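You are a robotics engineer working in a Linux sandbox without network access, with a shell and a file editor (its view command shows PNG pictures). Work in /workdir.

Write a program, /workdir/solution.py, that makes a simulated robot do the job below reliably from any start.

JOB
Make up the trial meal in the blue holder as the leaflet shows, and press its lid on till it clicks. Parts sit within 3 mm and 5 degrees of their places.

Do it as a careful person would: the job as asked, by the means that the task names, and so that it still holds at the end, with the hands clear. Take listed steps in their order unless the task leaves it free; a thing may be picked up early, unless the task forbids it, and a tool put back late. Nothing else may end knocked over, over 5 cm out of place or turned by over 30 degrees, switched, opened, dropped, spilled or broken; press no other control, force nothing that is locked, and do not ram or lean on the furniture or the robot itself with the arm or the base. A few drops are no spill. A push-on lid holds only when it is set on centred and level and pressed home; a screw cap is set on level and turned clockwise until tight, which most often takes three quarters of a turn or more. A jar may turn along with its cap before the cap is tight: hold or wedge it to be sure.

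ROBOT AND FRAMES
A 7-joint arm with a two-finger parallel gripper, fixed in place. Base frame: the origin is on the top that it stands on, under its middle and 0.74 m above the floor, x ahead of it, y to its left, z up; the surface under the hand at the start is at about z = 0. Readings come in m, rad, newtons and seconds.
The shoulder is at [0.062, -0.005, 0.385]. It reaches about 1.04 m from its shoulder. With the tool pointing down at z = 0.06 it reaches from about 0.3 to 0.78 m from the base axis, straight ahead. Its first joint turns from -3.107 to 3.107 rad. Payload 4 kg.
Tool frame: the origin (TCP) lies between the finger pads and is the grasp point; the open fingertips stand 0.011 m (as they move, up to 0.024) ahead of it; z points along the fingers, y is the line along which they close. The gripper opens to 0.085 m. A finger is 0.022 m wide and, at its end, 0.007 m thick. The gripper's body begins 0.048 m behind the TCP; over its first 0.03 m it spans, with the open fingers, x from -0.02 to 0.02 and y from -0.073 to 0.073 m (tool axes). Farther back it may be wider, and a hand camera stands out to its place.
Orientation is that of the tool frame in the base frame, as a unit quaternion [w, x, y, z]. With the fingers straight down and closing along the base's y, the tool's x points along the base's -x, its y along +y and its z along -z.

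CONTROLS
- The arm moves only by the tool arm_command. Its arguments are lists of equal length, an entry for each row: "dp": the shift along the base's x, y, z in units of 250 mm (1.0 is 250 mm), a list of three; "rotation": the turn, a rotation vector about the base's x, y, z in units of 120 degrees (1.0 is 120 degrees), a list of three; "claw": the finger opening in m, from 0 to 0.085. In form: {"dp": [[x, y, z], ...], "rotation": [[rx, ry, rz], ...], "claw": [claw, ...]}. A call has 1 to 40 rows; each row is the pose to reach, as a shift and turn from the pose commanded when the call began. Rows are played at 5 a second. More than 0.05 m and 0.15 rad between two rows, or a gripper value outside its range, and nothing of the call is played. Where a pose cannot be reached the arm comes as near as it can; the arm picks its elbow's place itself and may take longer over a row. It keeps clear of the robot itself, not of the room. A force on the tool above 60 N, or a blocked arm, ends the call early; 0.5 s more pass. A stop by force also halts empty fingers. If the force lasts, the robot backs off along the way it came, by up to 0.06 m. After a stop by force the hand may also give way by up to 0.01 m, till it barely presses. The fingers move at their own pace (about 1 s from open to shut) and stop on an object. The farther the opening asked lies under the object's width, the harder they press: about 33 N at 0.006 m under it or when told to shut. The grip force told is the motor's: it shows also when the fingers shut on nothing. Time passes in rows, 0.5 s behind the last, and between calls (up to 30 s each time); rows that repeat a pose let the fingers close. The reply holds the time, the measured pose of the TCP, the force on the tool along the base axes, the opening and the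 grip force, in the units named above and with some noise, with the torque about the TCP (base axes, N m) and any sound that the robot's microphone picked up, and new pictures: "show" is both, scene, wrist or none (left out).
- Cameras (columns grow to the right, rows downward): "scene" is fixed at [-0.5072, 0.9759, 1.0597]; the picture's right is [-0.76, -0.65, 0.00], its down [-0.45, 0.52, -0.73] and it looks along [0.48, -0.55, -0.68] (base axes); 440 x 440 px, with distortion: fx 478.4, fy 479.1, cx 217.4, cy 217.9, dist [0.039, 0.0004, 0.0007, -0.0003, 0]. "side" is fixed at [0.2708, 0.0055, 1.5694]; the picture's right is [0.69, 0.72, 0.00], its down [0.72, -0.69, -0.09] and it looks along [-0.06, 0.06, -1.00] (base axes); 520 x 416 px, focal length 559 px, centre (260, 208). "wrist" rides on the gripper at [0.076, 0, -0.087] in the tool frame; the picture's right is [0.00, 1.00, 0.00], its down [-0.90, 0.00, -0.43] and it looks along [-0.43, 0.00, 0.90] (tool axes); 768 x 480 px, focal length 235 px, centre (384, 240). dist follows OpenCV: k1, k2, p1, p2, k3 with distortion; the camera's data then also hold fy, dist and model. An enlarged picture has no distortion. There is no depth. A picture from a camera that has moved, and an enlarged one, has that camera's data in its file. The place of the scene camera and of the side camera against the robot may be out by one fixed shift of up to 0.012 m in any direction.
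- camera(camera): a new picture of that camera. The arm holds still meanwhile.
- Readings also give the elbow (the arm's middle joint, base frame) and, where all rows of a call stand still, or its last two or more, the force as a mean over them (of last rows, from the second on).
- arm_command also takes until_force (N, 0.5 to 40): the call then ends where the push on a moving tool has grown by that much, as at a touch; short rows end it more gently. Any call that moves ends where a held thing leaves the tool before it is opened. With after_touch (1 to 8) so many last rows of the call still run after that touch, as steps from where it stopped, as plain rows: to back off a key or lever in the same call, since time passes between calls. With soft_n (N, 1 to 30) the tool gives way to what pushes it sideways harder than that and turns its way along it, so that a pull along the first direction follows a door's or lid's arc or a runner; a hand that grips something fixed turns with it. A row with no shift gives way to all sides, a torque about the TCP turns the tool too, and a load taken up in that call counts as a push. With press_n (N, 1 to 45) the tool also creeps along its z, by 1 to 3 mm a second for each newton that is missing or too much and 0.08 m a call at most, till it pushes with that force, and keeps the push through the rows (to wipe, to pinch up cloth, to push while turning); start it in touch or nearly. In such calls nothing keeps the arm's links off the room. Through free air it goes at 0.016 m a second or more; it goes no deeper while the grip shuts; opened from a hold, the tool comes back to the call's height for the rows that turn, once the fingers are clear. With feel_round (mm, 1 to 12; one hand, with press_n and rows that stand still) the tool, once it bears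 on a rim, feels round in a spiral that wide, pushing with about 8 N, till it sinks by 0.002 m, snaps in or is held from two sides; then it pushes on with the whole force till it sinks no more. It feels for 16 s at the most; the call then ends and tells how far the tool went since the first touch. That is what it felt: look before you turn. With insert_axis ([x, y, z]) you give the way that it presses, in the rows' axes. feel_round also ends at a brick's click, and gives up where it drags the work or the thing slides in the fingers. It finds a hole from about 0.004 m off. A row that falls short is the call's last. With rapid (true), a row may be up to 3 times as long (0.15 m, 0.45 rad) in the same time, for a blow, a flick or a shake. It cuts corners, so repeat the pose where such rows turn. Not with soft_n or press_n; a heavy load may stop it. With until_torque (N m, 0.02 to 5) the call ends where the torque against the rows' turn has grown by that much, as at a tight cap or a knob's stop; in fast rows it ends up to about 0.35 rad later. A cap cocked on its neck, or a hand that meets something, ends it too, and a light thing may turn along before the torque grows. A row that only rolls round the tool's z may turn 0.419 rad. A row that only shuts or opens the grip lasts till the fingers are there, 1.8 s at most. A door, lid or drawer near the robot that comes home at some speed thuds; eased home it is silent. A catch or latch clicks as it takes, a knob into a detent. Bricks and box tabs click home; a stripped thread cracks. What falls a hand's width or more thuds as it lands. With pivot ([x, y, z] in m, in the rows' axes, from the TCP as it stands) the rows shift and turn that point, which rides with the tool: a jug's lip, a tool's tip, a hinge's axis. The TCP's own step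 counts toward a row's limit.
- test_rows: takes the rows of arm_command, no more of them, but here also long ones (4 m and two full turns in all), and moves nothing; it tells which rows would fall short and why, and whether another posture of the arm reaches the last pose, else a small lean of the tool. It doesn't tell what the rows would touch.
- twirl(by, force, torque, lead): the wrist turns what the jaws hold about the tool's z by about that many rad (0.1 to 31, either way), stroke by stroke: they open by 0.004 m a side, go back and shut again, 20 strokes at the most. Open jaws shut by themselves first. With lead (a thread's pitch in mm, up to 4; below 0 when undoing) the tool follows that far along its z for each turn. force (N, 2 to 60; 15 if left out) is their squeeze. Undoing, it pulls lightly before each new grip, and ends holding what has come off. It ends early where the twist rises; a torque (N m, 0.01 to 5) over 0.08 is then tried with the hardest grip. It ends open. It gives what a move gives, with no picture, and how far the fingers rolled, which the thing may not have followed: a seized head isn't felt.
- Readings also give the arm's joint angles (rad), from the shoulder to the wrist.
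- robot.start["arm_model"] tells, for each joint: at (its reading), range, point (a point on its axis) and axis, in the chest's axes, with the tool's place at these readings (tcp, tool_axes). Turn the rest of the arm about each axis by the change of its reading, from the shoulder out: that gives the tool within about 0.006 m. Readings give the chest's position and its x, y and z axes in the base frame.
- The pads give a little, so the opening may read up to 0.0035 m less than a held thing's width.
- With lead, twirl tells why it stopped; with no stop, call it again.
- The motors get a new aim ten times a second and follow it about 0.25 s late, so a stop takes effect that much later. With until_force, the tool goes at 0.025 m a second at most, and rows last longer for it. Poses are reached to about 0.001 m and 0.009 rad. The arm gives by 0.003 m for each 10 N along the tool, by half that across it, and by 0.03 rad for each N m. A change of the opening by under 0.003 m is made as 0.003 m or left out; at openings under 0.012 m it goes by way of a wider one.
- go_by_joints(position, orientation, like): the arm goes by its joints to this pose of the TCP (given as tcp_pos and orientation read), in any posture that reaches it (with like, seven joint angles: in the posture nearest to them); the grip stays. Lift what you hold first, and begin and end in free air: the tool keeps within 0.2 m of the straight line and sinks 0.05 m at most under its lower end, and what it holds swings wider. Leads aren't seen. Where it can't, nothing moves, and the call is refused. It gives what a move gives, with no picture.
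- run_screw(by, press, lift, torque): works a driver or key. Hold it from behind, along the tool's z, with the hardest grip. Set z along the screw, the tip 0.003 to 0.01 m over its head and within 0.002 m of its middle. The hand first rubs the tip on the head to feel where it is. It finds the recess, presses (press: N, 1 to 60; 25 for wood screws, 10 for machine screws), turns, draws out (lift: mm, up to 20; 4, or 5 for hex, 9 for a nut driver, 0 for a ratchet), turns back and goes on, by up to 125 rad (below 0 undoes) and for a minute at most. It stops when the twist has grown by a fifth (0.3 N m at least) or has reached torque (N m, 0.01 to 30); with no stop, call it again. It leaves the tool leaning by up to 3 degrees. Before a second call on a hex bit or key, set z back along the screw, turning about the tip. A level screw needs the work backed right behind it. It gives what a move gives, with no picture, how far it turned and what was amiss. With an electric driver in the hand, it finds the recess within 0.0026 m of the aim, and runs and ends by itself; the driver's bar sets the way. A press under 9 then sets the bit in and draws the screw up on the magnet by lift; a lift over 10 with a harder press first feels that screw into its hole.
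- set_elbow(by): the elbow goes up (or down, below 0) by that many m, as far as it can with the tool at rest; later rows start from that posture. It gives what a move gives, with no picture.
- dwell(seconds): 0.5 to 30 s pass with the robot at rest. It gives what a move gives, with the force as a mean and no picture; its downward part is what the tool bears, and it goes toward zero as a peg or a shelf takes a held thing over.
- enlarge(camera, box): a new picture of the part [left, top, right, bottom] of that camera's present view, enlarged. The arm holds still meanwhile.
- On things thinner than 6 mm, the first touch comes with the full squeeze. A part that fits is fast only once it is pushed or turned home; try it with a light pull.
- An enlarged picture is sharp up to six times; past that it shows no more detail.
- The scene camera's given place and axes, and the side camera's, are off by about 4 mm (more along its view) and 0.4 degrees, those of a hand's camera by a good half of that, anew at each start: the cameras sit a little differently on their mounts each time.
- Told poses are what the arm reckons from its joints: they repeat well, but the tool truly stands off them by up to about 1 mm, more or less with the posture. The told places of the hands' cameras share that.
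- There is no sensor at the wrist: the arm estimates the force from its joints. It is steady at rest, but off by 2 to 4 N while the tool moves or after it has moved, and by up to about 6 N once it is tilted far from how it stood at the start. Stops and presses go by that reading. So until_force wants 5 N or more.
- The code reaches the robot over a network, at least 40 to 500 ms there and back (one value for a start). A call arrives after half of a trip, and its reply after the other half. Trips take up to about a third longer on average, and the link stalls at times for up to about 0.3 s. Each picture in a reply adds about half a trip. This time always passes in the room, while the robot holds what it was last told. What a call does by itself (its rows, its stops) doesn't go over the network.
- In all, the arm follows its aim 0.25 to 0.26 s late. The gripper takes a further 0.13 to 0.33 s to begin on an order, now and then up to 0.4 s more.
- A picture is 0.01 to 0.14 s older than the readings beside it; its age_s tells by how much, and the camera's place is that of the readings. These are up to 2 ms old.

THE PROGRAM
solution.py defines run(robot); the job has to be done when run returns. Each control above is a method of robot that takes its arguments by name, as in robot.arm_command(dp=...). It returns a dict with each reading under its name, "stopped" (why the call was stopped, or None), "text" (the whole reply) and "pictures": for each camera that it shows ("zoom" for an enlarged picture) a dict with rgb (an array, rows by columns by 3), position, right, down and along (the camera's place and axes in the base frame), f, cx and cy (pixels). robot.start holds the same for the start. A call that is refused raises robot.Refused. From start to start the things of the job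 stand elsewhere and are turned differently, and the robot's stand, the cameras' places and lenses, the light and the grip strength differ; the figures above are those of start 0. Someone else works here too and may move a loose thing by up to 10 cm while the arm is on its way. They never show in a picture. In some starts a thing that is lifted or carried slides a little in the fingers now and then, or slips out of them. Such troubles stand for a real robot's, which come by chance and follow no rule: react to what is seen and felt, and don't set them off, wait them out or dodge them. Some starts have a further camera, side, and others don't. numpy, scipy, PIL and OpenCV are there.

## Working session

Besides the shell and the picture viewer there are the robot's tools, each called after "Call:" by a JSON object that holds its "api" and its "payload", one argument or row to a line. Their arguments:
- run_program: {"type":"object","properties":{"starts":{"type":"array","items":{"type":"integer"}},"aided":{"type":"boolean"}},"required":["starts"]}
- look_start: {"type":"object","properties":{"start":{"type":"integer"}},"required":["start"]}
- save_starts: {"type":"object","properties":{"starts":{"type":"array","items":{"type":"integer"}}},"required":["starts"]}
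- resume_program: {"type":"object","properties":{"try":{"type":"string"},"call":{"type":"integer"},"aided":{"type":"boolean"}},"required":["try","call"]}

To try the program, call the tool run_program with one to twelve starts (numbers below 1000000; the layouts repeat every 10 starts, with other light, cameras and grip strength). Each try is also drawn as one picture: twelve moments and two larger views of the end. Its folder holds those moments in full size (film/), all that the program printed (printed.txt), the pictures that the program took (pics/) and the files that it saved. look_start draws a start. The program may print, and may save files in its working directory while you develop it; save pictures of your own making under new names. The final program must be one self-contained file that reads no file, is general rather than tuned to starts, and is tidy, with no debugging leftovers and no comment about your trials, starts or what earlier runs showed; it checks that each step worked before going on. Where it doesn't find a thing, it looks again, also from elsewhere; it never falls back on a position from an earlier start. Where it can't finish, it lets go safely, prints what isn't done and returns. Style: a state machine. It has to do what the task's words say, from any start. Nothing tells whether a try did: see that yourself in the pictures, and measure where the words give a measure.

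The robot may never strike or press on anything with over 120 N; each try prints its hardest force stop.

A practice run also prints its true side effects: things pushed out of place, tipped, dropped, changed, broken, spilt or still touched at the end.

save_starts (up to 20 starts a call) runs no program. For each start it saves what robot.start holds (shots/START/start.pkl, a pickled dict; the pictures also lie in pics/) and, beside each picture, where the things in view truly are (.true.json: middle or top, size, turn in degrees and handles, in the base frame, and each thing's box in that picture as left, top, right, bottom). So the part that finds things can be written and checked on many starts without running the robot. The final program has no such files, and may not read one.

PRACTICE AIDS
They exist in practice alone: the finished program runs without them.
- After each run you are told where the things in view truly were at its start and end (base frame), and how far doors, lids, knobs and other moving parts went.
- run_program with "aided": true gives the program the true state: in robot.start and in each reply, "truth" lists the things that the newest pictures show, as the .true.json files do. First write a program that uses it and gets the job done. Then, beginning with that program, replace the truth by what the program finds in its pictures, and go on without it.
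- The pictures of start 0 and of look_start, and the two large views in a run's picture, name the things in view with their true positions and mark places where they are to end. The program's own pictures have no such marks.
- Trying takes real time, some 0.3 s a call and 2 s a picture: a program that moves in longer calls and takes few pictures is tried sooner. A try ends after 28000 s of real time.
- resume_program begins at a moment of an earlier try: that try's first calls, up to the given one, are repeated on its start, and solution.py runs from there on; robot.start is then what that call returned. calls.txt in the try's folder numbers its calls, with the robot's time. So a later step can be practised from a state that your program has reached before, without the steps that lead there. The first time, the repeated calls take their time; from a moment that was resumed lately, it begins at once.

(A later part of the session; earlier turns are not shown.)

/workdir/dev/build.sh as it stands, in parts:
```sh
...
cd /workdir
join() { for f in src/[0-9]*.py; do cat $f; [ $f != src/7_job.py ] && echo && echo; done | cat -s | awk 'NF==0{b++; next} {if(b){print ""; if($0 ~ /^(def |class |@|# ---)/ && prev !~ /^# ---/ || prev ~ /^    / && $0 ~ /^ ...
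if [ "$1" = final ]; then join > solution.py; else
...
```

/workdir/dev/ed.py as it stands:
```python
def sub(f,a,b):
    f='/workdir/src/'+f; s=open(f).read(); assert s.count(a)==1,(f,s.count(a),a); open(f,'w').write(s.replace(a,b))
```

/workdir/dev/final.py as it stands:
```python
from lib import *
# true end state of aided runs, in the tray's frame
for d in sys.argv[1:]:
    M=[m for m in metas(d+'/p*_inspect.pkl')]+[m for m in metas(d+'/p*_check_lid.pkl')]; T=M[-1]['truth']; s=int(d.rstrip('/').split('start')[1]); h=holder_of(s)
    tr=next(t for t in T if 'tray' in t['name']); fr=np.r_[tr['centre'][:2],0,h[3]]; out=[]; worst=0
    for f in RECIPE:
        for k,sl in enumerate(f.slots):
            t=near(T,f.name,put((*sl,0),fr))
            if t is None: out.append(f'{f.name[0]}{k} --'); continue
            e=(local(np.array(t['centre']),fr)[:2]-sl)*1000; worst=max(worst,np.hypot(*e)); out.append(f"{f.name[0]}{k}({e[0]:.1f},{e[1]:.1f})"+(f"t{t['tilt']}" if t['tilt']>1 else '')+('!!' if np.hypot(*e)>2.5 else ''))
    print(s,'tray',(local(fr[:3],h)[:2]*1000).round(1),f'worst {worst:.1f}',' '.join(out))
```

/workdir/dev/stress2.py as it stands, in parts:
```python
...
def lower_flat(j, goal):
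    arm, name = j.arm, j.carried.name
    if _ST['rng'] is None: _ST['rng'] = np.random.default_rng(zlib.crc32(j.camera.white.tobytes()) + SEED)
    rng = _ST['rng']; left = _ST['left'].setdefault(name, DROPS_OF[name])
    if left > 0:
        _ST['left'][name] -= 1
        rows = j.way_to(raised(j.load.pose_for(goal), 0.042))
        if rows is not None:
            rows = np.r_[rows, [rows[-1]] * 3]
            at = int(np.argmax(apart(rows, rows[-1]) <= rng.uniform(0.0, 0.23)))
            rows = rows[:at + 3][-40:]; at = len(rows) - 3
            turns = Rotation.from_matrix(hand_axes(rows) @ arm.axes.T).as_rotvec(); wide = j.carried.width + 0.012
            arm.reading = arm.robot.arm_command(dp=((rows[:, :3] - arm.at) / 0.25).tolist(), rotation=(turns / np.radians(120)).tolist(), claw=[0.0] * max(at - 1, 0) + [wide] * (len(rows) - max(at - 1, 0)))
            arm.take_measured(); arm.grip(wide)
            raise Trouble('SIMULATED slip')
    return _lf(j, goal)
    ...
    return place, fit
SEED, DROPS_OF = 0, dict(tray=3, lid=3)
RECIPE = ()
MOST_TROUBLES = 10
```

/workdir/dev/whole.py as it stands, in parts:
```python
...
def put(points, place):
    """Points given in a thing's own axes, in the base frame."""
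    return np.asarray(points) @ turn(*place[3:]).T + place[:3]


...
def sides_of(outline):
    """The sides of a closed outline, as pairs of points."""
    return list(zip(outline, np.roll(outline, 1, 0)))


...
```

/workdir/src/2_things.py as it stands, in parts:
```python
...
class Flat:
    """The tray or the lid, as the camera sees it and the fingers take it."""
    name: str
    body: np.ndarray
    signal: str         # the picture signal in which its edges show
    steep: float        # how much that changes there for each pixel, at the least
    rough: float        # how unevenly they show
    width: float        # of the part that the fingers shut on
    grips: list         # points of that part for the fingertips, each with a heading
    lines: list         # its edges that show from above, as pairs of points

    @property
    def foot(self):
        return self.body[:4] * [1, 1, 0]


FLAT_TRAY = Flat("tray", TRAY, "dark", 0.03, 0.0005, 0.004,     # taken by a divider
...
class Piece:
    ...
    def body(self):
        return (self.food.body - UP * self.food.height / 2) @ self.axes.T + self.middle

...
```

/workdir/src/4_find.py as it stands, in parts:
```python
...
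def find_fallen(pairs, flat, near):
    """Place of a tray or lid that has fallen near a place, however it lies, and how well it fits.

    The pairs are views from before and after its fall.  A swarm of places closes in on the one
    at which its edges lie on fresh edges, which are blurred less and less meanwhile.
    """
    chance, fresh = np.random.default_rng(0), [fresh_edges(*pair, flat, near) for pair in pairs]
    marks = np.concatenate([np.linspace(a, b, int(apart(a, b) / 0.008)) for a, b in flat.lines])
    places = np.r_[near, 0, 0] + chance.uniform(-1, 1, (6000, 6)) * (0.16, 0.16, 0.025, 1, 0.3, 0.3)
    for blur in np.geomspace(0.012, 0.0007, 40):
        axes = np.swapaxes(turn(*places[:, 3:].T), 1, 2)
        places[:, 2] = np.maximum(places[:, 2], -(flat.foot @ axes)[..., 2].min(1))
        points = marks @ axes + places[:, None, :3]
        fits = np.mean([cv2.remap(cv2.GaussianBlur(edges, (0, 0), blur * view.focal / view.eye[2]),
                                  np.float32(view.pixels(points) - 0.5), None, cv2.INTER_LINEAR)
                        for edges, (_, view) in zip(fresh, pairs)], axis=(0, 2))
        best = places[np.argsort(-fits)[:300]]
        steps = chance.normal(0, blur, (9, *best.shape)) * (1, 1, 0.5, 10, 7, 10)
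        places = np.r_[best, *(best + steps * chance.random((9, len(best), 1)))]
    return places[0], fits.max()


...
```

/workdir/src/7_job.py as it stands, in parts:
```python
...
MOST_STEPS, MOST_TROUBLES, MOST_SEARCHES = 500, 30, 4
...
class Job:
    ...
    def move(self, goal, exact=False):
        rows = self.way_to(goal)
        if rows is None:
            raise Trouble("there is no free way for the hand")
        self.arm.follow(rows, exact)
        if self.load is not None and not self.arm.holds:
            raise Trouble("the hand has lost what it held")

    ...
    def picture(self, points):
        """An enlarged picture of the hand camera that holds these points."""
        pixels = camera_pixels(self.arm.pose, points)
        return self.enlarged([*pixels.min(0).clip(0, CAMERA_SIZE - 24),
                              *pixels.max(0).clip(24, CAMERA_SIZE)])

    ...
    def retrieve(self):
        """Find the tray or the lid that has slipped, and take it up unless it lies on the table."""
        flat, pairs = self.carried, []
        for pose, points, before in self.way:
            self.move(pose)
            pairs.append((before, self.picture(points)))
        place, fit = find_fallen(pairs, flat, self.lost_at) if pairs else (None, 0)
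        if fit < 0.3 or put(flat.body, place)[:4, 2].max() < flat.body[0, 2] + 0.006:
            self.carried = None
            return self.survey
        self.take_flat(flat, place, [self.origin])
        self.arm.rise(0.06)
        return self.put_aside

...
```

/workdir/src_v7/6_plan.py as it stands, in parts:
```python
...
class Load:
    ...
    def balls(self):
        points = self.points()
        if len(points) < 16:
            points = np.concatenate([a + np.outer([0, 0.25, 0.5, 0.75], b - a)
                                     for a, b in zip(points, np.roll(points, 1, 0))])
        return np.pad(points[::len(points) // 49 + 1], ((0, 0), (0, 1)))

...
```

```bash
cd /workdir; for s in 150 151 154 155; do echo == $s; grep "fallen\|TROUBLE\|STATE put_aside\|  fit " runs/056_start$s/log.txt | grep -v SIMUL | cut -c1-200; done
```

```text
== 150
 108.4    fit tray [-1.8  9.5] 0.92 err [-0.5 -0.1] z 0.0 tilt 0 yaw 1.0
 145.6    fallen tray 3 [ 0.2148  0.4021  0.0019 -0.2002 -0.0017 -0.0311] fit 0.41 tilt 2 yaw -11 cpu 4.2 | err [-0.1 -0.3 -0.1] z 0.021 tilt 2 yaw -11.0
 234.2    fit tray [ 2.  10.5] 0.78 err [0.1 0.7] z 0.0 tilt 2 yaw -11.0
 274.6    fallen tray 3 [ 0.2394  0.2065  0.015  -1.5698  0.0784 -0.0021] fit 0.61 tilt 4 yaw -90 cpu 3.9 | err [-1.6 -1.  -0.1] z 0.034 tilt 4 yaw -90.0
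 300.8 STATE put_aside 
 396.8    fit tray [2.2 9.2] 0.78 err [-0.1  0.1] z 0.0 tilt 2 yaw -12.0
 439.5    fallen tray 3 [ 0.2289  0.3863  0.0113 -0.2288 -0.0332 -0.1392] fit 0.49 tilt 8 yaw -13 cpu 4.6 | err [-0.2  0.  -0.9] z 0.031 tilt 8 yaw -13.0
 463.7 STATE put_aside 
 557.6    fit tray [2.1 9. ] 0.78 err [0.  0.5] z 0.0 tilt 2 yaw -12.0
 610.6    fit lid [ 3.9 -0.8] 0.93 err [-0.3  0.3] z 0.0 tilt 0 yaw 0.0
 650.3    fallen lid 3 [ 0.3031 -0.0045  0.0004  0.091  -0.0038  0.0003] fit 0.57 tilt 0 yaw 5 cpu 4.3 | err [ 1.   0.5 -0.1] z 0.013 tilt 0 yaw 5.0
 747.3    fit lid [3.6 1.6] 0.96 err [-0.7  0.1] z 0.0 tilt 0 yaw 5.0
 792.5    fallen lid 3 [ 0.2772  0.1479  0.0433  1.1504 -0.0229  0.1125] fit 0.67 tilt 7 yaw 66 cpu 3.6 | err [-0.6  2.   0.7] z 0.055 tilt 4 yaw 66.0
 815.5 STATE put_aside 
 925.0    fit lid [2.1 0.8] 0.97 err [-0.4  0.9] z 0.0 tilt 0 yaw 5.0
 970.5    fallen lid 3 [ 0.2667  0.1639  0.0464  1.2562 -0.0151  0.0709] fit 0.65 tilt 4 yaw 72 cpu 4.0 | err [-1.5  1.5  2.9] z 0.056 tilt 4 yaw 72.0
 990.5 STATE put_aside 
1105.6    fit lid [3.1 1.8] 0.91 err [0.1 0.5] z 0.0 tilt 0 yaw 5.0
1149.5    fit lid [1.6 0.1] 0.97 err [ 0.3 -0.4] z 0.039 tilt 0 yaw 90.0
== 151
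 117.8    fit tray [-2.3  1.3] 1.0 err [-0.  -0.1] z 0.0 tilt 0 yaw 131.0
 160.5    fallen tray 3 [ 0.3727  0.0006  0.021  -2.8514  0.0029 -0.012 ] fit 0.71 tilt 1 yaw -163 cpu 3.9 | err [-0.2 -0.6 -1. ] z 0.041 tilt 0 yaw -163.0
 181.8 STATE put_aside 
 268.0    fit tray [-1.9  1. ] 1.0 err [-0.6 -0.3] z 0.0 tilt 0 yaw 132.0
 305.1    fallen tray 3 [ 0.4932  0.1066  0.     -3.9318  0.      0.0003] fit 0.39 tilt 0 yaw 135 cpu 4.0 | err [ 0.2 -1.4  0. ] z 0.019 tilt 0 yaw 135.0
 392.3    fit tray [-0.2  1.4] 1.0 err [-0.  -1.1] z 0.0 tilt 0 yaw 135.0
 436.3    fallen tray 3 [ 0.3805  0.0045  0.0203 -2.9002  0.0129  0.0057] fit 0.69 tilt 1 yaw -166 cpu 4.3 | err [-0.7 -0.5 -1.7] z 0.041 tilt 0 yaw -166.0
 458.8 STATE put_aside 
 548.5    fit tray [-0.8  0.9] 1.0 err [-0.6 -0.6] z 0.0 tilt 0 yaw 135.0
 618.8    fit lid [-1.5 -3. ] 0.95 err [0.6 0.2] z 0.0 tilt 0 yaw -45.0
 665.6    fallen lid 3 [ 0.332  -0.0951  0.041   0.3321  0.0464  0.0596] fit 0.61 tilt 4 yaw 19 cpu 4.1 | err [ 1.8  0.4 -0.5] z 0.054 tilt 4 yaw 19.0
 696.9 STATE put_aside 
 808.8    fit lid [ 1.1 -3.1] 0.92 err [-0.1  0.9] z 0.0 tilt 0 yaw -45.0
 854.2    fallen lid 3 [ 0.2754 -0.1867  0.0234 -0.0329  0.0157  0.3288] fit 0.78 tilt 19 yaw -2 cpu 4.3 | err [-1.6  1.3  0.2] z 0.035 tilt 21 yaw -2.0
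 871.8 STATE put_aside 
 996.2    fit lid [-1.2 -3.6] 0.96 err [0.1 0.4] z 0.0 tilt 0 yaw -45.0
1040.1    fallen lid 3 [ 0.3094 -0.0526  0.048   0.6425 -0.086   0.0798] fit 0.58 tilt 7 yaw 37 cpu 3.5 | err [-1.8 -2.   3.4] z 0.057 tilt 4 yaw 37.0
1067.9 STATE put_aside 
1174.9    fit lid [ 1.5 -1.6] 0.91 err [ 0.8 -0.1] z 0.0 tilt 0 yaw -44.0
1208.0    fit lid [-0.6 -2.8] 0.91 err [-0.1 -2.3] z 0.039 tilt 0 yaw 45.0
== 154
 110.0    fit tray [-2.5  6.1] 0.96 err [ 0.3 -0.1] z 0.0 tilt 0 yaw -177.0
 146.1    fallen tray 3 [ 0.324   0.3435  0.0029 -3.0486  0.      0.0502] fit 0.48 tilt 3 yaw -175 cpu 4.0 | err [-0.1 -1.6 -1.2] z 0.023 tilt 4 yaw -174.0
 229.5    fit tray [-2.1  5.2] 0.72 err [-0.3 -0.1] z 0.0 tilt 4 yaw -174.0
 246.2 TROUBLE fetch_tray the fingers met something on their way down
 329.6    fit tray [-2.6  5.2] 0.72 err [-0.1  0.9] z 0.0 tilt 4 yaw -174.0
 343.3 TROUBLE fetch_tray the fingers met something on their way down
 426.1    fit tray [-3.   5.3] 0.72 err [-0.1  1. ] z 0.0 tilt 4 yaw -174.0
 469.3    fallen tray 3 [ 0.2701  0.1883  0.0208 -1.8668 -0.0019  0.0093] fit 0.66 tilt 1 yaw -107 cpu 4.6 | err [-0.1 -0.6 -1.2] z 0.041 tilt 0 yaw -107.0
 489.3 STATE put_aside 
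 581.0    fit tray [-1.4  4.9] 0.72 err [-0.2 -0.1] z 0.0 tilt 4 yaw -174.0
 601.6 TROUBLE fetch_tray the fingers met something on their way down
 684.2    fit tray [-2.   4.8] 0.74 err [-0.5  0.5] z 0.0 tilt 4 yaw -174.0
 700.7 TROUBLE fetch_tray the fingers met something on their way down
 786.2    fit tray [-2.5  4.9] 0.74 err [-0.2  0.8] z 0.0 tilt 4 yaw -174.0
 828.7    fallen tray 3 [ 0.2897  0.243   0.0202 -2.283   0.002  -0.0046] fit 0.67 tilt 0 yaw -131 cpu 4.8 | err [-0.3 -1.1 -1.8] z 0.041 tilt 0 yaw -131.0
 851.6 STATE put_aside 
 941.2    fit tray [-1.6  5.3] 0.74 err [0.1 0.7] z 0.0 tilt 4 yaw -175.0
1007.0    fit lid [ 1.1 -1.8] 1.0 err [1.  0.1] z 0.0 tilt 0 yaw -6.0
1050.0    fallen lid 3 [ 0.3052 -0.0351  0.0117  0.1863 -0.0003  0.1785] fit 0.67 tilt 10 yaw 11 cpu 4.2 | err [ 1.6 -0.3  0. ] z 0.024 tilt 10 yaw 10.0
1074.7 STATE put_aside 
1179.9    fit lid [1.1 3.6] 0.93 err [0.4 0.4] z 0.0 tilt 0 yaw -6.0
1226.1    fallen lid 3 [ 0.2943  0.0542  0.0378  0.8227 -0.0022  0.1147] fit 0.65 tilt 7 yaw 47 cpu 3.9 | err [-0.6  1.2 -2.8] z 0.053 tilt 5 yaw 47.0
1250.1 STATE put_aside 
1352.3    fit lid [ 2.3 -0.8] 0.94 err [0.9 0.6] z 0.0 tilt 0 yaw -6.0
== 155
 115.6    fit tray [1.1 3.1] 0.91 err [0.4 0.7] z 0.0 tilt 0 yaw 137.0
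 145.8    fallen tray 3 [ 0.452   0.1303  0.0204  3.1948 -0.008  -0.0008] fit 0.62 tilt 0 yaw -177 cpu 4.0 | err [ 0.2  0.3 -1.6] z 0.041 tilt 0 yaw -177.0
 164.7 STATE put_aside 
 237.7    fit tray [-1.3  2.4] 0.96 err [-0.1 -0.2] z 0.0 tilt 0 yaw 137.0
 272.4    fallen tray 3 [0.4102 0.0729 0.0208 3.6494 0.     0.0038] fit 0.58 tilt 0 yaw -151 cpu 4.0 | err [ 0.1 -0.1 -1.2] z 0.041 tilt 0 yaw -151.0
 289.8 STATE put_aside 
 366.2    fit tray [-0.2  0.9] 0.97 err [-0.2  0.1] z 0.0 tilt 0 yaw 138.0
 393.8    fallen tray 3 [ 0.4876  0.2179  0.0001  2.5531 -0.0002  0.0008] fit 0.47 tilt 0 yaw 146 cpu 4.4 | err [-0.4 -0.1  0.1] z 0.019 tilt 0 yaw 146.0
 464.1    fit tray [3.2 5.5] 0.93 err [ 0.6 -0.1] z 0.0 tilt 0 yaw 146.0
 515.1    fit lid [1.3 1.2] 0.95 err [0.5 0.7] z 0.0 tilt 0 yaw -46.0
 559.7    fallen lid 3 [ 0.3725 -0.0228  0.046   0.4445 -0.006   0.1411] fit 0.64 tilt 8 yaw 25 cpu 4.4 | err [1.2 0.6 3.4] z 0.055 tilt 4 yaw 25.0
 579.4 STATE put_aside 
 668.1    fit lid [ 1.  -0.6] 0.95 err [1.2 0.5] z 0.0 tilt 0 yaw -45.0
 710.0    fallen lid 3 [ 0.3272 -0.1132  0.0223 -0.3096 -0.0019  0.3428] fit 0.66 tilt 20 yaw -18 cpu 4.0 | err [-0.1  0.8 -0.9] z 0.035 tilt 20 yaw -17.0
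 724.8 STATE put_aside 
 813.2    fit lid [3.1 0.1] 0.96 err [0.5 0.4] z 0.0 tilt 0 yaw -45.0
 852.7    fallen lid 3 [ 0.3263 -0.1162  0.0231 -0.281   0.0149  0.3191] fit 0.67 tilt 18 yaw -16 cpu 4.2 | err [ 2.4 -0.  -0.1] z 0.035 tilt 20 yaw -16.0
 869.5 STATE put_aside 
 957.9    fit lid [ 2.1 -0.2] 0.99 err [0.5 0.8] z 0.0 tilt 0 yaw -44.0
 991.0    fit lid [-1.8  0.4] 0.94 err [-2.   0.2] z 0.039 tilt 0 yaw 46.0
```

```bash
cd /workdir/dev; python3 - <<'E'
from ed import sub
sub('7_job.py', '''        """Find the tray or the lid that has slipped, and take it up unless it lies on the table."""
''', '''        """Find the tray or the lid that has slipped, and take it up to put it back where it lay."""
''')
sub('7_job.py', '''        flat, pairs = self.carried, []
        for pose, points, before in self.way:
            self.move(pose)
            pairs.append((before, self.picture(points)))
''', '''        flat, pairs = self.carried, []
        self.searches += 1
        for pose, points, before in self.way if self.searches < MOST_SEARCHES else ():
            self.move(pose)
            pairs.append((before, self.picture(points)))
''')
sub('7_job.py', '''        if fit < 0.3 or put(flat.body, place)[:4, 2].max() < flat.body[0, 2] + 0.006:
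            self.carried = None
''', '''        if fit < 0.3:
            self.carried, self.searches = None, 0
''')
sub('2_things.py', '''
    @property
    def foot(self):
        return self.body[:4] * [1, 1, 0]
''', '')
sub('4_find.py', '-(flat.foot @ axes)[..., 2].min(1))', '-(foot @ axes)[..., 2].min(1))')
sub('4_find.py', '''    marks = np.concatenate([np.linspace(a, b, int(apart''', '''    foot = flat.body[:4] * [1, 1, 0]
    marks = np.concatenate([np.linspace(a, b, int(apart''')
sub('6_plan.py', '''                                     for a, b in zip(points, np.roll(points, 1, 0))])''', '''                                     for a, b in sides_of(points)])''')
E
cd ..; sed -i 's/^MOST_TROUBLES = 10//; s/^RECIPE = ()//; s/dict(tray=3, lid=3)/dict(tray=1, lid=3)/; s/rng.uniform(0.0, 0.23)/rng.uniform(-0.02, 0.2) ** 1 * 1.0 + 0.021/' dev/stress2.py; sed -i 's/rng.uniform(-0.02, 0.2) \*\* 1 \* 1.0 + 0.021/max(0.0, rng.uniform(-0.02, 0.2))/' dev/stress2.py; dev/build.sh dev/stress2.py
```

```text
2200 solution.py
```

Call:
{"api": "run_program", "payload": {
  "starts": [148,144,145,152,153,156],
  "aided": true
}}

```text
start 148: the program ran to its end; ended at 1838 s after 775 calls; force stops 0; side effects: none; picture: runs/057_start148/film.png
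truly, at the start (base frame, m): four-part tray middle [0.28, 0.376, 0.019], turned -179.0 degrees; frozen meatball middle [0.505, 0.663, 0.015], turned -156.0 degrees; frozen meatball middle [0.503, 0.466, 0.015], turned -142.0 degrees; frozen meatball middle [0.411, 0.486, 0.025], turned -13.0 degrees; frozen meatball middle [0.251, 0.51, 0.025], turned 50.0 degrees; frozen meatball middle [0.076, 0.288, 0.015], turned -37.0 degrees; frozen meatball middle [0.193, 0.529, 0.015], turned -118.0 degrees; gravy pellet middle [0.343, -0.349, 0.01], turned 150.0 degrees; gravy pellet middle [0.248, -0.335, 0.01], turned -173.0 degrees; gravy pellet middle [0.249, -0.27, 0.02], turned -14.0 degrees; rice portion middle [0.458, -0.302, 0.012], turned -170.0 degrees; rice portion middle [0.114, -0.345, 0.012], turned -52.0 degrees; pea portion middle [0.276, -0.21, 0.021], turned 53.0 degrees; pea portion middle [0.509, -0.164, 0.011], turned 55.0 degrees; pea portion middle [0.381, 0.126, 0.011], turned -133.0 degrees; clear lid middle [0.291, -0.067, 0.013], turned -4.0 degrees
truly, at the end (base frame, m): four-part tray middle [0.241, 0.149, 0.027], turned -90.0 degrees; frozen meatball middle [0.244, 0.233, 0.027], turned 87.0 degrees; frozen meatball middle [0.278, 0.231, 0.027], turned 147.0 degrees; frozen meatball middle [0.278, 0.199, 0.027], turned 18.0 degrees; frozen meatball middle [0.244, 0.165, 0.027], turned 19.0 degrees; frozen meatball middle [0.279, 0.165, 0.027], turned -126.0 degrees; frozen meatball middle [0.245, 0.198, 0.027], turned -146.0 degrees; gravy pellet middle [0.205, 0.198, 0.021], turned -139.0 degrees; gravy pellet middle [0.206, 0.165, 0.021], turned -101.0 degrees; gravy pellet middle [0.205, 0.231, 0.021], turned 16.0 degrees; rice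 portion middle [0.268, 0.119, 0.024], turned -127.0 degrees; rice portion middle [0.214, 0.119, 0.024], turned 50.0 degrees; pea portion middle [0.203, 0.069, 0.023], turned 152.0 degrees; pea portion middle [0.239, 0.07, 0.023], turned 144.0 degrees; pea portion middle [0.277, 0.069, 0.023], turned -30.0 degrees; clear lid middle [0.241, 0.149, 0.052], turned 90.0 degrees
seat_tray: SIMULATED slip
place_food: stopped in row 6: the held thing left the tool; the commanded pose is now the measured one
press_lid: SIMULATED slip
press_lid: SIMULATED slip
press_lid: SIMULATED slip
The meal is made up and closed.

start 144: the program ran to its end; ended at 1872 s after 890 calls; force stops 0; side effects: none; picture: runs/057_start144/film.png
truly, at the start (base frame, m): four-part tray middle [0.327, 0.353, 0.019], turned -177.0 degrees; frozen meatball middle [0.079, 0.238, 0.015], turned -180.0 degrees; frozen meatball middle [-0.002, 0.465, 0.015], turned 32.0 degrees; frozen meatball middle [0.342, 0.703, 0.015], turned 86.0 degrees; frozen meatball middle [0.455, 0.595, 0.015], turned 158.0 degrees; frozen meatball middle [0.13, 0.362, 0.015], turned 72.0 degrees; frozen meatball middle [0.055, 0.509, 0.015], turned 114.0 degrees; gravy pellet middle [0.21, -0.288, 0.02], turned 18.0 degrees; gravy pellet middle [0.236, -0.379, 0.01], turned -77.0 degrees; gravy pellet middle [0.257, -0.271, 0.02], turned 89.0 degrees; rice portion middle [0.516, -0.226, 0.012], turned -51.0 degrees; rice portion middle [0.195, -0.212, 0.022], turned -124.0 degrees; pea portion middle [0.326, -0.371, 0.011], turned 70.0 degrees; pea portion middle [0.342, -0.264, 0.021], turned -51.0 degrees; pea portion middle [0.387, 0.051, 0.011], turned 107.0 degrees; clear lid middle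 [0.293, -0.075, 0.013], turned -6.0 degrees
truly, at the end (base frame, m): four-part tray middle [0.241, 0.149, 0.027], turned -90.0 degrees; frozen meatball middle [0.28, 0.164, 0.027], turned 72.0 degrees; frozen meatball middle [0.244, 0.164, 0.027], turned -14.0 degrees; frozen meatball middle [0.244, 0.231, 0.027], turned 121.0 degrees; frozen meatball middle [0.278, 0.232, 0.027], turned 109.0 degrees; frozen meatball middle [0.279, 0.199, 0.027], turned 56.0 degrees; frozen meatball middle [0.246, 0.198, 0.027], turned 70.0 degrees; gravy pellet middle [0.204, 0.231, 0.021], turned 63.0 degrees; gravy pellet middle [0.204, 0.197, 0.021], turned -3.0 degrees; gravy pellet middle [0.205, 0.165, 0.021], turned 167.0 degrees; rice portion middle [0.268, 0.117, 0.024], turned -6.0 degrees; rice portion middle [0.214, 0.117, 0.024], turned -48.0 degrees; pea portion middle [0.241, 0.069, 0.023], turned -171.0 degrees; pea portion middle [0.278, 0.07, 0.023], turned 69.0 degrees; pea portion middle [0.205, 0.068, 0.023], turned 106.0 degrees; clear lid middle [0.241, 0.149, 0.052], turned 90.0 degrees
seat_tray: SIMULATED slip
fetch_food: a meatball is not where it was
fetch_food: stopped in row 5: the held thing left the tool; the commanded pose is now the measured one
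inspect: stopped in row 6: the arm was blocked (arm near the robot's body); the commanded pose is now the measured one
press_lid: SIMULATED slip
press_lid: SIMULATED slip
press_lid: SIMULATED slip
The meal is made up and closed.

start 145: the program ran to its end; ended at 1829 s after 837 calls; force stops 0; side effects: none; picture: runs/057_start145/film.png
truly, at the start (base frame, m): four-part tray middle [0.493, 0.236, 0.019], turned 137.0 degrees; frozen meatball middle [0.761, 0.24, 0.025], turned 92.0 degrees; frozen meatball middle [0.656, 0.497, 0.015], turned 178.0 degrees; frozen meatball middle [0.665, 0.032, 0.015], turned 150.0 degrees; frozen meatball middle [0.738, 0.437, 0.015], turned -96.0 degrees; frozen meatball middle [0.772, 0.148, 0.014], turned 38.0 degrees; frozen meatball middle [0.468, 0.501, 0.015], turned -179.0 degrees; gravy pellet middle [0.114, -0.439, 0.01], turned 74.0 degrees; gravy pellet middle [0.07, -0.247, 0.02], turned -65.0 degrees; gravy pellet middle [0.092, -0.304, 0.02], turned 136.0 degrees; rice portion middle [0.244, -0.448, 0.012], turned 53.0 degrees; rice portion middle [0.112, -0.203, 0.022], turned -42.0 degrees; pea portion middle [0.411, -0.149, 0.011], turned -42.0 degrees; pea portion middle [0.315, -0.399, 0.011], turned 86.0 degrees; clear lid middle [0.264, -0.168, 0.013], turned -46.0 degrees; leaflet middle [0.554, -0.258, 0.133], turned -146.0 degrees
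truly, at the end (base frame, m): four-part tray middle [0.381, 0.042, 0.027], turned -135.0 degrees; frozen meatball middle [0.396, 0.052, 0.027], turned 72.0 degrees; frozen meatball middle [0.467, 0.073, 0.027], turned 99.0 degrees; frozen meatball middle [0.419, 0.075, 0.027], turned 148.0 degrees; frozen meatball middle [0.442, 0.098, 0.026], turned 170.0 degrees; frozen meatball middle [0.42, 0.028, 0.026], turned -24.0 degrees; frozen meatball middle [0.443, 0.051, 0.027], turned 154.0 degrees; gravy pellet middle [0.392, 0.102, 0.021], turned 120.0 degrees; gravy pellet middle [0.414, 0.126, 0.021], turned -16.0 degrees; gravy pellet middle [0.368, 0.079, 0.021], turned -179.0 degrees; rice portion middle [0.379, 0.001, 0.024], turned 67.0 degrees; rice portion middle [0.341, 0.039, 0.024], turned 4.0 degrees; pea portion middle [0.352, -0.04, 0.023], turned 30.0 degrees; pea portion middle [0.3, 0.011, 0.023], turned -137.0 degrees; pea portion middle [0.325, -0.014, 0.023], turned -124.0 degrees; clear lid middle [0.381, 0.042, 0.052], turned 45.0 degrees
seat_tray: SIMULATED slip
fetch_food: stopped in row 5: the held thing left the tool; the commanded pose is now the measured one
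fetch_food: stopped in row 6: the held thing left the tool; the commanded pose is now the measured one
press_lid: SIMULATED slip
press_lid: SIMULATED slip
press_lid: SIMULATED slip
The meal is made up and closed.

start 152: the program ran to its end; ended at 1702 s after 755 calls; force stops 0; side effects: none; picture: runs/057_start152/film.png
truly, at the start (base frame, m): four-part tray middle [0.286, 0.446, 0.019], turned 178.0 degrees; frozen meatball middle [0.232, 0.649, 0.025], turned 173.0 degrees; frozen meatball middle [0.016, 0.365, 0.015], turned 79.0 degrees; frozen meatball middle [0.292, 0.761, 0.015], turned 179.0 degrees; frozen meatball middle [0.385, 0.564, 0.025], turned -144.0 degrees; frozen meatball middle [0.069, 0.685, 0.015], turned -170.0 degrees; frozen meatball middle [0.098, 0.362, 0.015], turned -135.0 degrees; gravy pellet middle [0.391, -0.15, 0.02], turned 131.0 degrees; gravy pellet middle [0.242, -0.145, 0.02], turned 177.0 degrees; gravy pellet middle [0.49, -0.171, 0.01], turned 18.0 degrees; rice portion middle [0.39, -0.252, 0.022], turned -135.0 degrees; rice portion middle [0.182, -0.162, 0.022], turned -23.0 degrees; pea portion middle [0.206, -0.347, 0.011], turned 173.0 degrees; pea portion middle [0.066, -0.181, 0.011], turned 144.0 degrees; pea portion middle [0.25, -0.289, 0.011], turned 35.0 degrees; clear lid middle [0.292, -0.039, 0.013], turned -3.0 degrees
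truly, at the end (base frame, m): four-part tray middle [0.24, 0.201, 0.027], turned -90.0 degrees; frozen meatball middle [0.244, 0.217, 0.027], turned 145.0 degrees; frozen meatball middle [0.244, 0.249, 0.027], turned 36.0 degrees; frozen meatball middle [0.245, 0.282, 0.027], turned -165.0 degrees; frozen meatball middle [0.278, 0.217, 0.027], turned 155.0 degrees; frozen meatball middle [0.278, 0.283, 0.027], turned 109.0 degrees; frozen meatball middle [0.278, 0.249, 0.027], turned -128.0 degrees; gravy pellet middle [0.205, 0.217, 0.021], turned 161.0 degrees; gravy pellet middle [0.204, 0.282, 0.021], turned -151.0 degrees; gravy pellet middle [0.204, 0.25, 0.021], turned 46.0 degrees; rice portion middle [0.268, 0.17, 0.024], turned -105.0 degrees; rice portion middle [0.214, 0.169, 0.024], turned 51.0 degrees; pea portion middle [0.24, 0.12, 0.023], turned -55.0 degrees; pea portion middle [0.204, 0.12, 0.023], turned -57.0 degrees; pea portion middle [0.277, 0.121, 0.023], turned -167.0 degrees; clear lid middle [0.24, 0.201, 0.052], turned 90.0 degrees
seat_tray: SIMULATED slip
press_lid: SIMULATED slip
press_lid: SIMULATED slip
press_lid: SIMULATED slip
The meal is made up and closed.

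start 153: the program ran to its end; ended at 2812 s after 1389 calls; force stops 0; side effects: none; picture: runs/057_start153/film.png
truly, at the start (base frame, m): four-part tray middle [0.314, 0.426, 0.019], turned -178.0 degrees; frozen meatball middle [0.362, 0.616, 0.025], turned -109.0 degrees; frozen meatball middle [0.328, 0.565, 0.025], turned 165.0 degrees; frozen meatball middle [0.164, 0.724, 0.015], turned 70.0 degrees; frozen meatball middle [0.383, 0.554, 0.025], turned -142.0 degrees; frozen meatball middle [0.537, 0.52, 0.015], turned 56.0 degrees; frozen meatball middle [0.273, 0.711, 0.015], turned -142.0 degrees; gravy pellet middle [0.164, -0.224, 0.02], turned 167.0 degrees; gravy pellet middle [0.408, -0.165, 0.01], turned -128.0 degrees; gravy pellet middle [0.46, -0.281, 0.01], turned -118.0 degrees; rice portion middle [0.233, -0.158, 0.022], turned -144.0 degrees; rice portion middle [0.052, -0.25, 0.022], turned 5.0 degrees; pea portion middle [0.18, -0.308, 0.016], turned -177.0 degrees; pea portion middle [0.364, 0.157, 0.011], turned 157.0 degrees; pea portion middle [0.236, 0.238, 0.019], turned 0.0 degrees; clear lid middle [0.305, -0.032, 0.013], turned -1.0 degrees
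truly, at the end (base frame, m): four-part tray middle [0.239, 0.2, 0.027], turned -90.0 degrees; frozen meatball middle [0.277, 0.217, 0.027], turned 177.0 degrees; frozen meatball middle [0.242, 0.249, 0.027], turned 137.0 degrees; frozen meatball middle [0.242, 0.218, 0.026], turned 119.0 degrees; frozen meatball middle [0.277, 0.249, 0.027], turned -93.0 degrees; frozen meatball middle [0.277, 0.282, 0.027], turned -39.0 degrees; frozen meatball middle [0.242, 0.282, 0.027], turned -126.0 degrees; gravy pellet middle [0.203, 0.282, 0.021], turned -137.0 degrees; gravy pellet middle [0.203, 0.216, 0.021], turned -99.0 degrees; gravy pellet middle [0.203, 0.249, 0.021], turned -73.0 degrees; rice portion middle [0.212, 0.17, 0.024], turned -86.0 degrees; rice portion middle [0.266, 0.17, 0.024], turned 80.0 degrees; pea portion middle [0.239, 0.119, 0.023], turned -32.0 degrees; pea portion middle [0.203, 0.12, 0.023], turned -165.0 degrees; pea portion middle [0.275, 0.12, 0.023], turned 11.0 degrees; clear lid middle [0.239, 0.2, 0.052], turned 90.0 degrees
seat_tray: SIMULATED slip
place_food: stopped in row 16: the held thing left the tool; the commanded pose is now the measured one
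press_lid: SIMULATED slip
press_lid: SIMULATED slip
press_lid: SIMULATED slip
The meal is made up and closed.

start 156: the program ran to its end; ended at 2105 s after 974 calls; force stops 0; side effects: none; picture: runs/057_start156/film.png
truly, at the start (base frame, m): four-part tray middle [0.517, 0.199, 0.019], turned 134.0 degrees; frozen meatball middle [0.742, 0.204, 0.025], turned -42.0 degrees; frozen meatball middle [0.455, 0.395, 0.015], turned 60.0 degrees; frozen meatball middle [0.624, 0.404, 0.025], turned -93.0 degrees; frozen meatball middle [0.626, 0.274, 0.025], turned -157.0 degrees; frozen meatball middle [0.788, 0.401, 0.015], turned -121.0 degrees; frozen meatball middle [0.677, 0.139, 0.015], turned -107.0 degrees; gravy pellet middle [0.229, -0.425, 0.01], turned 157.0 degrees; gravy pellet middle [0.186, -0.35, 0.02], turned -18.0 degrees; gravy pellet middle [0.29, -0.401, 0.01], turned 82.0 degrees; rice portion middle [-0.015, -0.309, 0.012], turned -82.0 degrees; rice portion middle [0.077, -0.159, 0.022], turned -65.0 degrees; pea portion middle [0.044, -0.242, 0.021], turned 39.0 degrees; pea portion middle [0.436, -0.097, 0.011], turned 23.0 degrees; pea portion middle [0.233, -0.302, 0.021], turned 70.0 degrees; clear lid middle [0.287, -0.164, 0.013], turned -39.0 degrees
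truly, at the end (base frame, m): four-part tray middle [0.382, 0.043, 0.027], turned -135.0 degrees; frozen meatball middle [0.467, 0.074, 0.027], turned -108.0 degrees; frozen meatball middle [0.397, 0.051, 0.027], turned 14.0 degrees; frozen meatball middle [0.418, 0.027, 0.027], turned -167.0 degrees; frozen meatball middle [0.443, 0.051, 0.027], turned -134.0 degrees; frozen meatball middle [0.442, 0.098, 0.026], turned -119.0 degrees; frozen meatball middle [0.419, 0.075, 0.027], turned -125.0 degrees; gravy pellet middle [0.391, 0.103, 0.021], turned -170.0 degrees; gravy pellet middle [0.414, 0.127, 0.021], turned 19.0 degrees; gravy pellet middle [0.368, 0.079, 0.021], turned 97.0 degrees; rice portion middle [0.379, 0.001, 0.024], turned -3.0 degrees; rice portion middle [0.342, 0.041, 0.024], turned -4.0 degrees; pea portion middle [0.3, 0.012, 0.023], turned 172.0 degrees; pea portion middle [0.325, -0.014, 0.023], turned 82.0 degrees; pea portion middle [0.352, -0.04, 0.023], turned 176.0 degrees; clear lid middle [0.382, 0.043, 0.052], turned 45.0 degrees
seat_tray: SIMULATED slip
place_food: stopped in row 5: the held thing left the tool; the commanded pose is now the measured one
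place_food: stopped in row 5: the held thing left the tool; the commanded pose is now the measured one
place_food: stopped in row 19: the held thing left the tool; the commanded pose is now the measured one
press_lid: SIMULATED slip
press_lid: SIMULATED slip
press_lid: SIMULATED slip
The meal is made up and closed.
```

```bash
cd /workdir; python3 dev/final.py runs/057_*; for s in 148 144 145 152 153 156; do echo == $s; grep "fallen" runs/057_start$s/log.txt | cut -c1-200; grep -o "STATE [a-z_]*" runs/057_start$s/log.txt | sort | uniq -c | awk '{printf "%s:%s ", $3,$1}'; echo; done; grep -B14 -A6 "TROUBLE inspect" runs/057_start144/log.txt | cut -c1-220
```

```text
144 tray [1. 1.] worst 1.4 m0(0.3,-1.0) m1(-0.7,-1.0) m2(0.7,1.0) m3(-1.0,0.0) m4(-0.0,1.0) m5(0.7,-1.0) g0(0.3,-1.0) g1(-0.3,-0.0) g2(1.0,-1.0) r0(1.0,0.2) r1(1.0,-0.2) p0(1.0,0.3) p1(-1.0,0.7) p2(-0.0,-0.0)
145 tray [ 0.8 -0.3] worst 2.0 m0(-0.4,-0.5)t105 m1(-0.4,0.9) m2(-2.0,-0.5)t105 m3(-1.2,-0.5) m4(-1.2,-0.5) m5(-2.0,-0.5) g0(-0.4,-0.1) g1(-1.3,0.6) g2(-1.2,1.4) r0(-0.6,1.0) r1(-0.6,0.4) p0(-0.8,0.9) p1(-1.5,1.2) p2(-0.8,-0.0)
148 tray [1. 1.] worst 2.2 m0(-1.7,-1.0) m1(0.3,-1.0) m2(-0.3,0.0) m3(-1.0,-1.0) m4(-0.0,0.0) m5(-0.3,-1.0) g0(0.3,0.0) g1(-0.3,1.0) g2(-0.0,-0.0) r0(-1.0,0.2) r1(-1.0,-0.2) p0(-0.0,-1.7) p1(-0.0,-0.3) p2(-1.0,-2.0)
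152 tray [-1.  0.] worst 1.6 m0(1.3,1.0) m1(0.3,0.0) m2(-0.3,0.0) m3(1.0,0.0) m4(1.0,0.0) m5(-0.3,0.0) g0(1.3,0.0) g1(-0.3,1.0) g2(0.0,-0.0) r0(1.0,1.2) r1(0.0,0.8) p0(1.0,0.3) p1(0.0,0.7) p2(1.0,-0.0)
153 tray [-0. -1.] worst 2.5 m0(0.3,-1.0) m1(0.3,0.0) m2(-1.3,0.0) m3(0.0,0.0) m4(0.0,-1.0) m5(-2.3,-1.0)t75!! g0(0.3,0.0) g1(-0.3,0.0) g2(0.0,0.0) r0(-1.0,0.2) r1(-1.0,-0.2) p0(0.0,0.3) p1(0.0,-0.3) p2(1.0,-0.0)
156 tray [-0.6 -0.3] worst 2.0 m0(1.0,-0.5)t75 m1(0.3,0.2) m2(1.6,-1.2) m3(0.2,-0.5) m4(0.2,-0.5) m5(-0.6,0.9) g0(0.3,-0.8) g1(0.1,0.6) g2(0.2,-0.1) r0(-1.3,0.3) r1(0.8,0.4) p0(-0.1,0.2) p1(-0.1,1.2) p2(0.6,-0.0)
== 148
 141.6    fallen tray 3 [ 0.2589  0.1883  0.021  -1.8631 -0.0031 -0.0074] fit 0.69 tilt 0 yaw -107 cpu 4.7 | err [ 0.1 -0.6 -1. ] z 0.041 tilt 0 yaw -107.0
1352.3    fallen lid 3 [ 0.2615  0.1188  0.0497  1.3118 -0.0474  0.0463] fit 0.52 tilt 4 yaw 75 cpu 2.9 | err [-1.1 -1.   5.1] z 0.057 tilt 4 yaw 75.0
1512.1    fallen lid 3 [ 0.2648  0.1172  0.0467  1.2768 -0.0117  0.0624] fit 0.52 tilt 4 yaw 73 cpu 4.0 | err [-1.5  1.9  3.2] z 0.056 tilt 4 yaw 73.0
1674.0    fallen lid 3 [ 0.2442  0.1438  0.0507  1.5306 -0.0443  0.019 ] fit 0.49 tilt 3 yaw 88 cpu 4.1 | err [-0.6 -1.8  6.2] z 0.057 tilt 3 yaw 88.0
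begin:1 check_lid:1 fetch_food:16 fetch_lid:4 fetch_tray:2 finish:1 inspect:25 nudge:6 place_food:15 press_lid:4 put_aside:4 recover:5 retrieve:4 seat_tray:2 survey:5 
== 144
 126.0    fallen tray 3 [ 0.2923  0.2292  0.0205 -2.1839 -0.003  -0.0068] fit 0.64 tilt 0 yaw -125 cpu 4.2 | err [ 0.4 -0.8 -1.5] z 0.041 tilt 0 yaw -125.0
1427.5    fallen lid 3 [ 0.2409  0.1458  0.0477  1.5634 -0.0169 -0.0263] fit 0.47 tilt 2 yaw 90 cpu 3.0 | err [-0.4 -1.4  5.2] z 0.055 tilt 2 yaw 89.0
1581.5    fallen lid 3 [ 0.2469  0.1406  0.0504  1.5134 -0.055   0.0133] fit 0.46 tilt 3 yaw 87 cpu 2.8 | err [ 0.  -3.1  4.9] z 0.058 tilt 3 yaw 87.0
1725.5    fallen lid 3 [ 0.29    0.0746  0.0411  0.9431 -0.025   0.0785] fit 0.59 tilt 5 yaw 54 cpu 3.6 | err [-0.4 -0.3 -0.4] z 0.054 tilt 4 yaw 54.0
begin:1 check_lid:1 fetch_food:16 fetch_lid:4 fetch_tray:2 finish:1 inspect:31 nudge:10 place_food:14 press_lid:4 put_aside:4 recover:7 retrieve:4 seat_tray:2 survey:7 
== 145
 130.3    fallen tray 3 [ 0.4653  0.1591  0.0162  2.7424 -0.0686  0.1631] fit 0.58 tilt 10 yaw 157 cpu 4.4 | err [-0.3 -0.6 -1.1] z 0.036 tilt 11 yaw 157.0
1372.2    fallen lid 3 [ 0.3852  0.0376  0.0486  0.7579 -0.0116  0.0633] fit 0.42 tilt 4 yaw 43 cpu 3.7 | err [ 3.7 -0.1  4.1] z 0.057 tilt 3 yaw 43.0
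1525.4    fallen lid 3 [ 0.3767  0.0058  0.0456  0.565  -0.0261  0.0809] fit 0.55 tilt 5 yaw 32 cpu 4.1 | err [1.  1.8 1.1] z 0.057 tilt 4 yaw 32.0
1682.6    fallen lid 3 [ 0.377   0.0142  0.0464  0.6007 -0.028   0.0813] fit 0.54 tilt 5 yaw 34 cpu 3.5 | err [1.3 2.2 1.9] z 0.057 tilt 4 yaw 34.0
begin:1 check_lid:1 fetch_food:17 fetch_lid:4 fetch_tray:2 finish:1 inspect:29 nudge:9 place_food:14 press_lid:4 put_aside:4 recover:6 retrieve:4 seat_tray:2 survey:6 
== 152
 139.8    fallen tray 3 [ 0.2526  0.21    0.0215 -1.4985  0.0069  0.0035] fit 0.63 tilt 0 yaw -86 cpu 4.7 | err [ 0.5 -0.1 -0.5] z 0.041 tilt 0 yaw -86.0
1222.7    fallen lid 3 [ 0.2851  0.1307  0.042   1.0495 -0.0195  0.0971] fit 0.61 tilt 6 yaw 60 cpu 4.0 | err [0.1 2.9 0.4] z 0.054 tilt 4 yaw 60.0
1384.4    fallen lid 3 [ 0.2446  0.1948  0.0514  1.5366 -0.0463  0.0185] fit 0.55 tilt 3 yaw 88 cpu 3.1 | err [-0.2 -0.8  6.9] z 0.057 tilt 3 yaw 88.0
1545.1    fallen lid 3 [ 0.2823  0.1386  0.0429  1.0873 -0.0163  0.0916] fit 0.61 tilt 5 yaw 62 cpu 3.6 | err [0.2 2.9 0.3] z 0.055 tilt 4 yaw 62.0
begin:1 check_lid:1 fetch_food:14 fetch_lid:4 fetch_tray:2 finish:1 inspect:26 nudge:8 place_food:14 press_lid:4 put_aside:4 recover:4 retrieve:4 seat_tray:2 survey:4 
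== 153
 150.2    fallen tray 3 [0.2559 0.2256 0.0214 4.5449 0.0911 0.0941] fit 0.59 tilt 7 yaw -100 cpu 4.5 | err [-1.1 -0.8 -0.8] z 0.041 tilt 8 yaw -99.0
2269.4    fallen lid 3 [ 0.2382  0.1999  0.0424  1.5607 -0.0545  0.0034] fit 0.52 tilt 3 yaw 89 cpu 3.6 | err [-1.8  0.2  1.9] z 0.053 tilt 0 yaw 90.0
2435.6    fallen lid 3 [ 0.2391  0.1973  0.0437  1.548  -0.0504  0.0413] fit 0.49 tilt 4 yaw 89 cpu 3.9 | err [-2.4  0.7  0.2] z 0.056 tilt 2 yaw 89.0
2610.3    fallen lid 3 [ 0.3247  0.0714  0.0241  0.9521 -0.0034  0.3566] fit 0.71 tilt 20 yaw 55 cpu 2.9 | err [-1.8  0.8 -1.2] z 0.037 tilt 22 yaw 55.0
begin:1 check_lid:1 fetch_food:18 fetch_lid:4 fetch_tray:2 finish:1 inspect:68 nudge:47 place_food:16 press_lid:4 put_aside:6 recover:5 retrieve:4 seat_tray:2 survey:5 
== 156
 144.2    fallen tray 3 [ 0.4308  0.0814  0.0197  3.4533  0.0087 -0.007 ] fit 0.71 tilt 1 yaw -162 cpu 4.4 | err [ 0.7 -0.8 -2.3] z 0.041 tilt 0 yaw -162.0
1655.5    fallen lid 3 [ 0.3807  0.0279  0.0503  0.7127 -0.019   0.0881] fit 0.4 tilt 5 yaw 41 cpu 3.5 | err [ 2.2 -1.1  5.7] z 0.057 tilt 3 yaw 40.0
1798.8    fallen lid 3 [ 0.3795  0.0137  0.0461  0.6027 -0.0274  0.0814] fit 0.49 tilt 5 yaw 35 cpu 3.5 | err [1.8 1.6 1.5] z 0.057 tilt 4 yaw 34.0
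1940.5    fallen lid 3 [ 0.3607 -0.0544  0.0428  0.1733 -0.0068  0.0824] fit 0.57 tilt 5 yaw 10 cpu 3.4 | err [1.8 0.5 2.2] z 0.053 tilt 5 yaw 10.0
begin:1 check_lid:1 examine:2 fetch_food:18 fetch_lid:4 fetch_tray:2 finish:1 inspect:36 nudge:14 place_food:17 press_lid:4 put_aside:5 recover:7 retrieve:4 seat_tray:2 survey:7 
 839.7  piece [ 0.2105 -0.2886  0.01  ] [0. 0.] err [-0.5 -0.6] z 0.058 tilt 0 yaw 18.0 grip 0.0269 7.5 lean 12 foot [0.0026 0.     0.0339]
 839.7  cpu 10.8
 839.7 STATE place_food ('gravy pellet', array([ 0.2105, -0.2886,  0.01  ]))
 844.8   #393 arm 22  [0.2087, 0.2103, 0.0923] w 0.0269 6.8 F [0.1, -0.4, -0.5] q [0.9, 0.7, 0.21, 2.4, -1.08, 0.35, 0.08]   
 845.5   #394 arm 1  [0.2086, 0.2115, 0.092] w 0.0269 7.6 F [0.9, 0.7, 0.1] q [0.9, 0.7, 0.21, 2.4, -1.07, 0.35, 0.07]   
 846.9   #395 arm 4  [0.2092, 0.211, 0.092] w 0.0269 7.5 F [-0.7, -0.5, 0.2] q [0.9, 0.7, 0.22, 2.4, -1.07, 0.36, 0.08]   
 846.9    carry_food off [20.0, 0.0] drop 0.5 hd 75 lean 12
 846.9   #396 PIC p0396_place_food
 846.9    slide -0.1
 849.7   #397 arm 10 {'until_force': 6.0} [0.2092, 0.2104, 0.0464] w 0.0269 7.5 F [-0.7, 0.3, 0.9] q [0.69, 0.86, -0.06, 2.38, -1.42, 0.13, 0.43]   
 851.3   #398 arm 3  [0.2091, 0.2105, 0.0466] w 0.0333 0.1 F [-0.8, 0.4, 1.0] q [0.69, 0.86, -0.06, 2.38, -1.42, 0.13, 0.43]   
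 853.0   #399 arm 6  [0.2095, 0.2105, 0.0931] w 0.0333 0.1 F [-0.3, 0.2, -0.3] q [0.9, 0.7, 0.22, 2.4, -1.07, 0.37, 0.08]   
 853.0 STATE inspect ('gravy pellet', array([ 0.2105, -0.2886,  0.01  ]))
 854.8   #400 arm 9  [0.1856, 0.1775, 0.195] w 0.0333 0.0 F [-0.1, -0.7, 0.8] q [1.33, 0.28, 0.62, 2.5, -0.51, 0.53, -0.39] stopped in row 6: the arm was blocked (arm near the robot's body); the  
 854.8 TROUBLE inspect stopped in row 6: the arm was blocked (arm near the robot's body); the commanded pose is now the measured one
 854.8  tray [-0.5  0.1] 0.0 err [ 1.  -0.7] z 0.008 tilt 0 yaw -90.0
 854.8  inside 7 m0[0.7, -0.6] m1[-0.6, -0.4] m2[0.5, 1.4] m3[-0.6, -0.2] m4[0.2, 0.6] m5[0.7, -0.9] g0[20.0, 0.0]
 854.8 STATE recover ('gravy pellet', array([ 0.2105, -0.2886,  0.01  ]))
 856.0   #401 arm 3  [0.1856, 0.1777, 0.2049] w 0.0333 0.0 F [-0.2, 0.4, 0.7] q [1.36, 0.25, 0.65, 2.48, -0.45, 0.57, -0.46]   
 856.0 STATE survey ('gravy pellet', array([ 0.2105, -0.2886,  0.01  ]))
 858.4   #402 go_ 0  [0.1852, 0.1773, 0.2053] w 0.0333 0.0 F [-0.3, -0.2, 0.5] q [0.81, 0.22, -0.02, 2.46, -0.17, 0.51, -0.8]   
```

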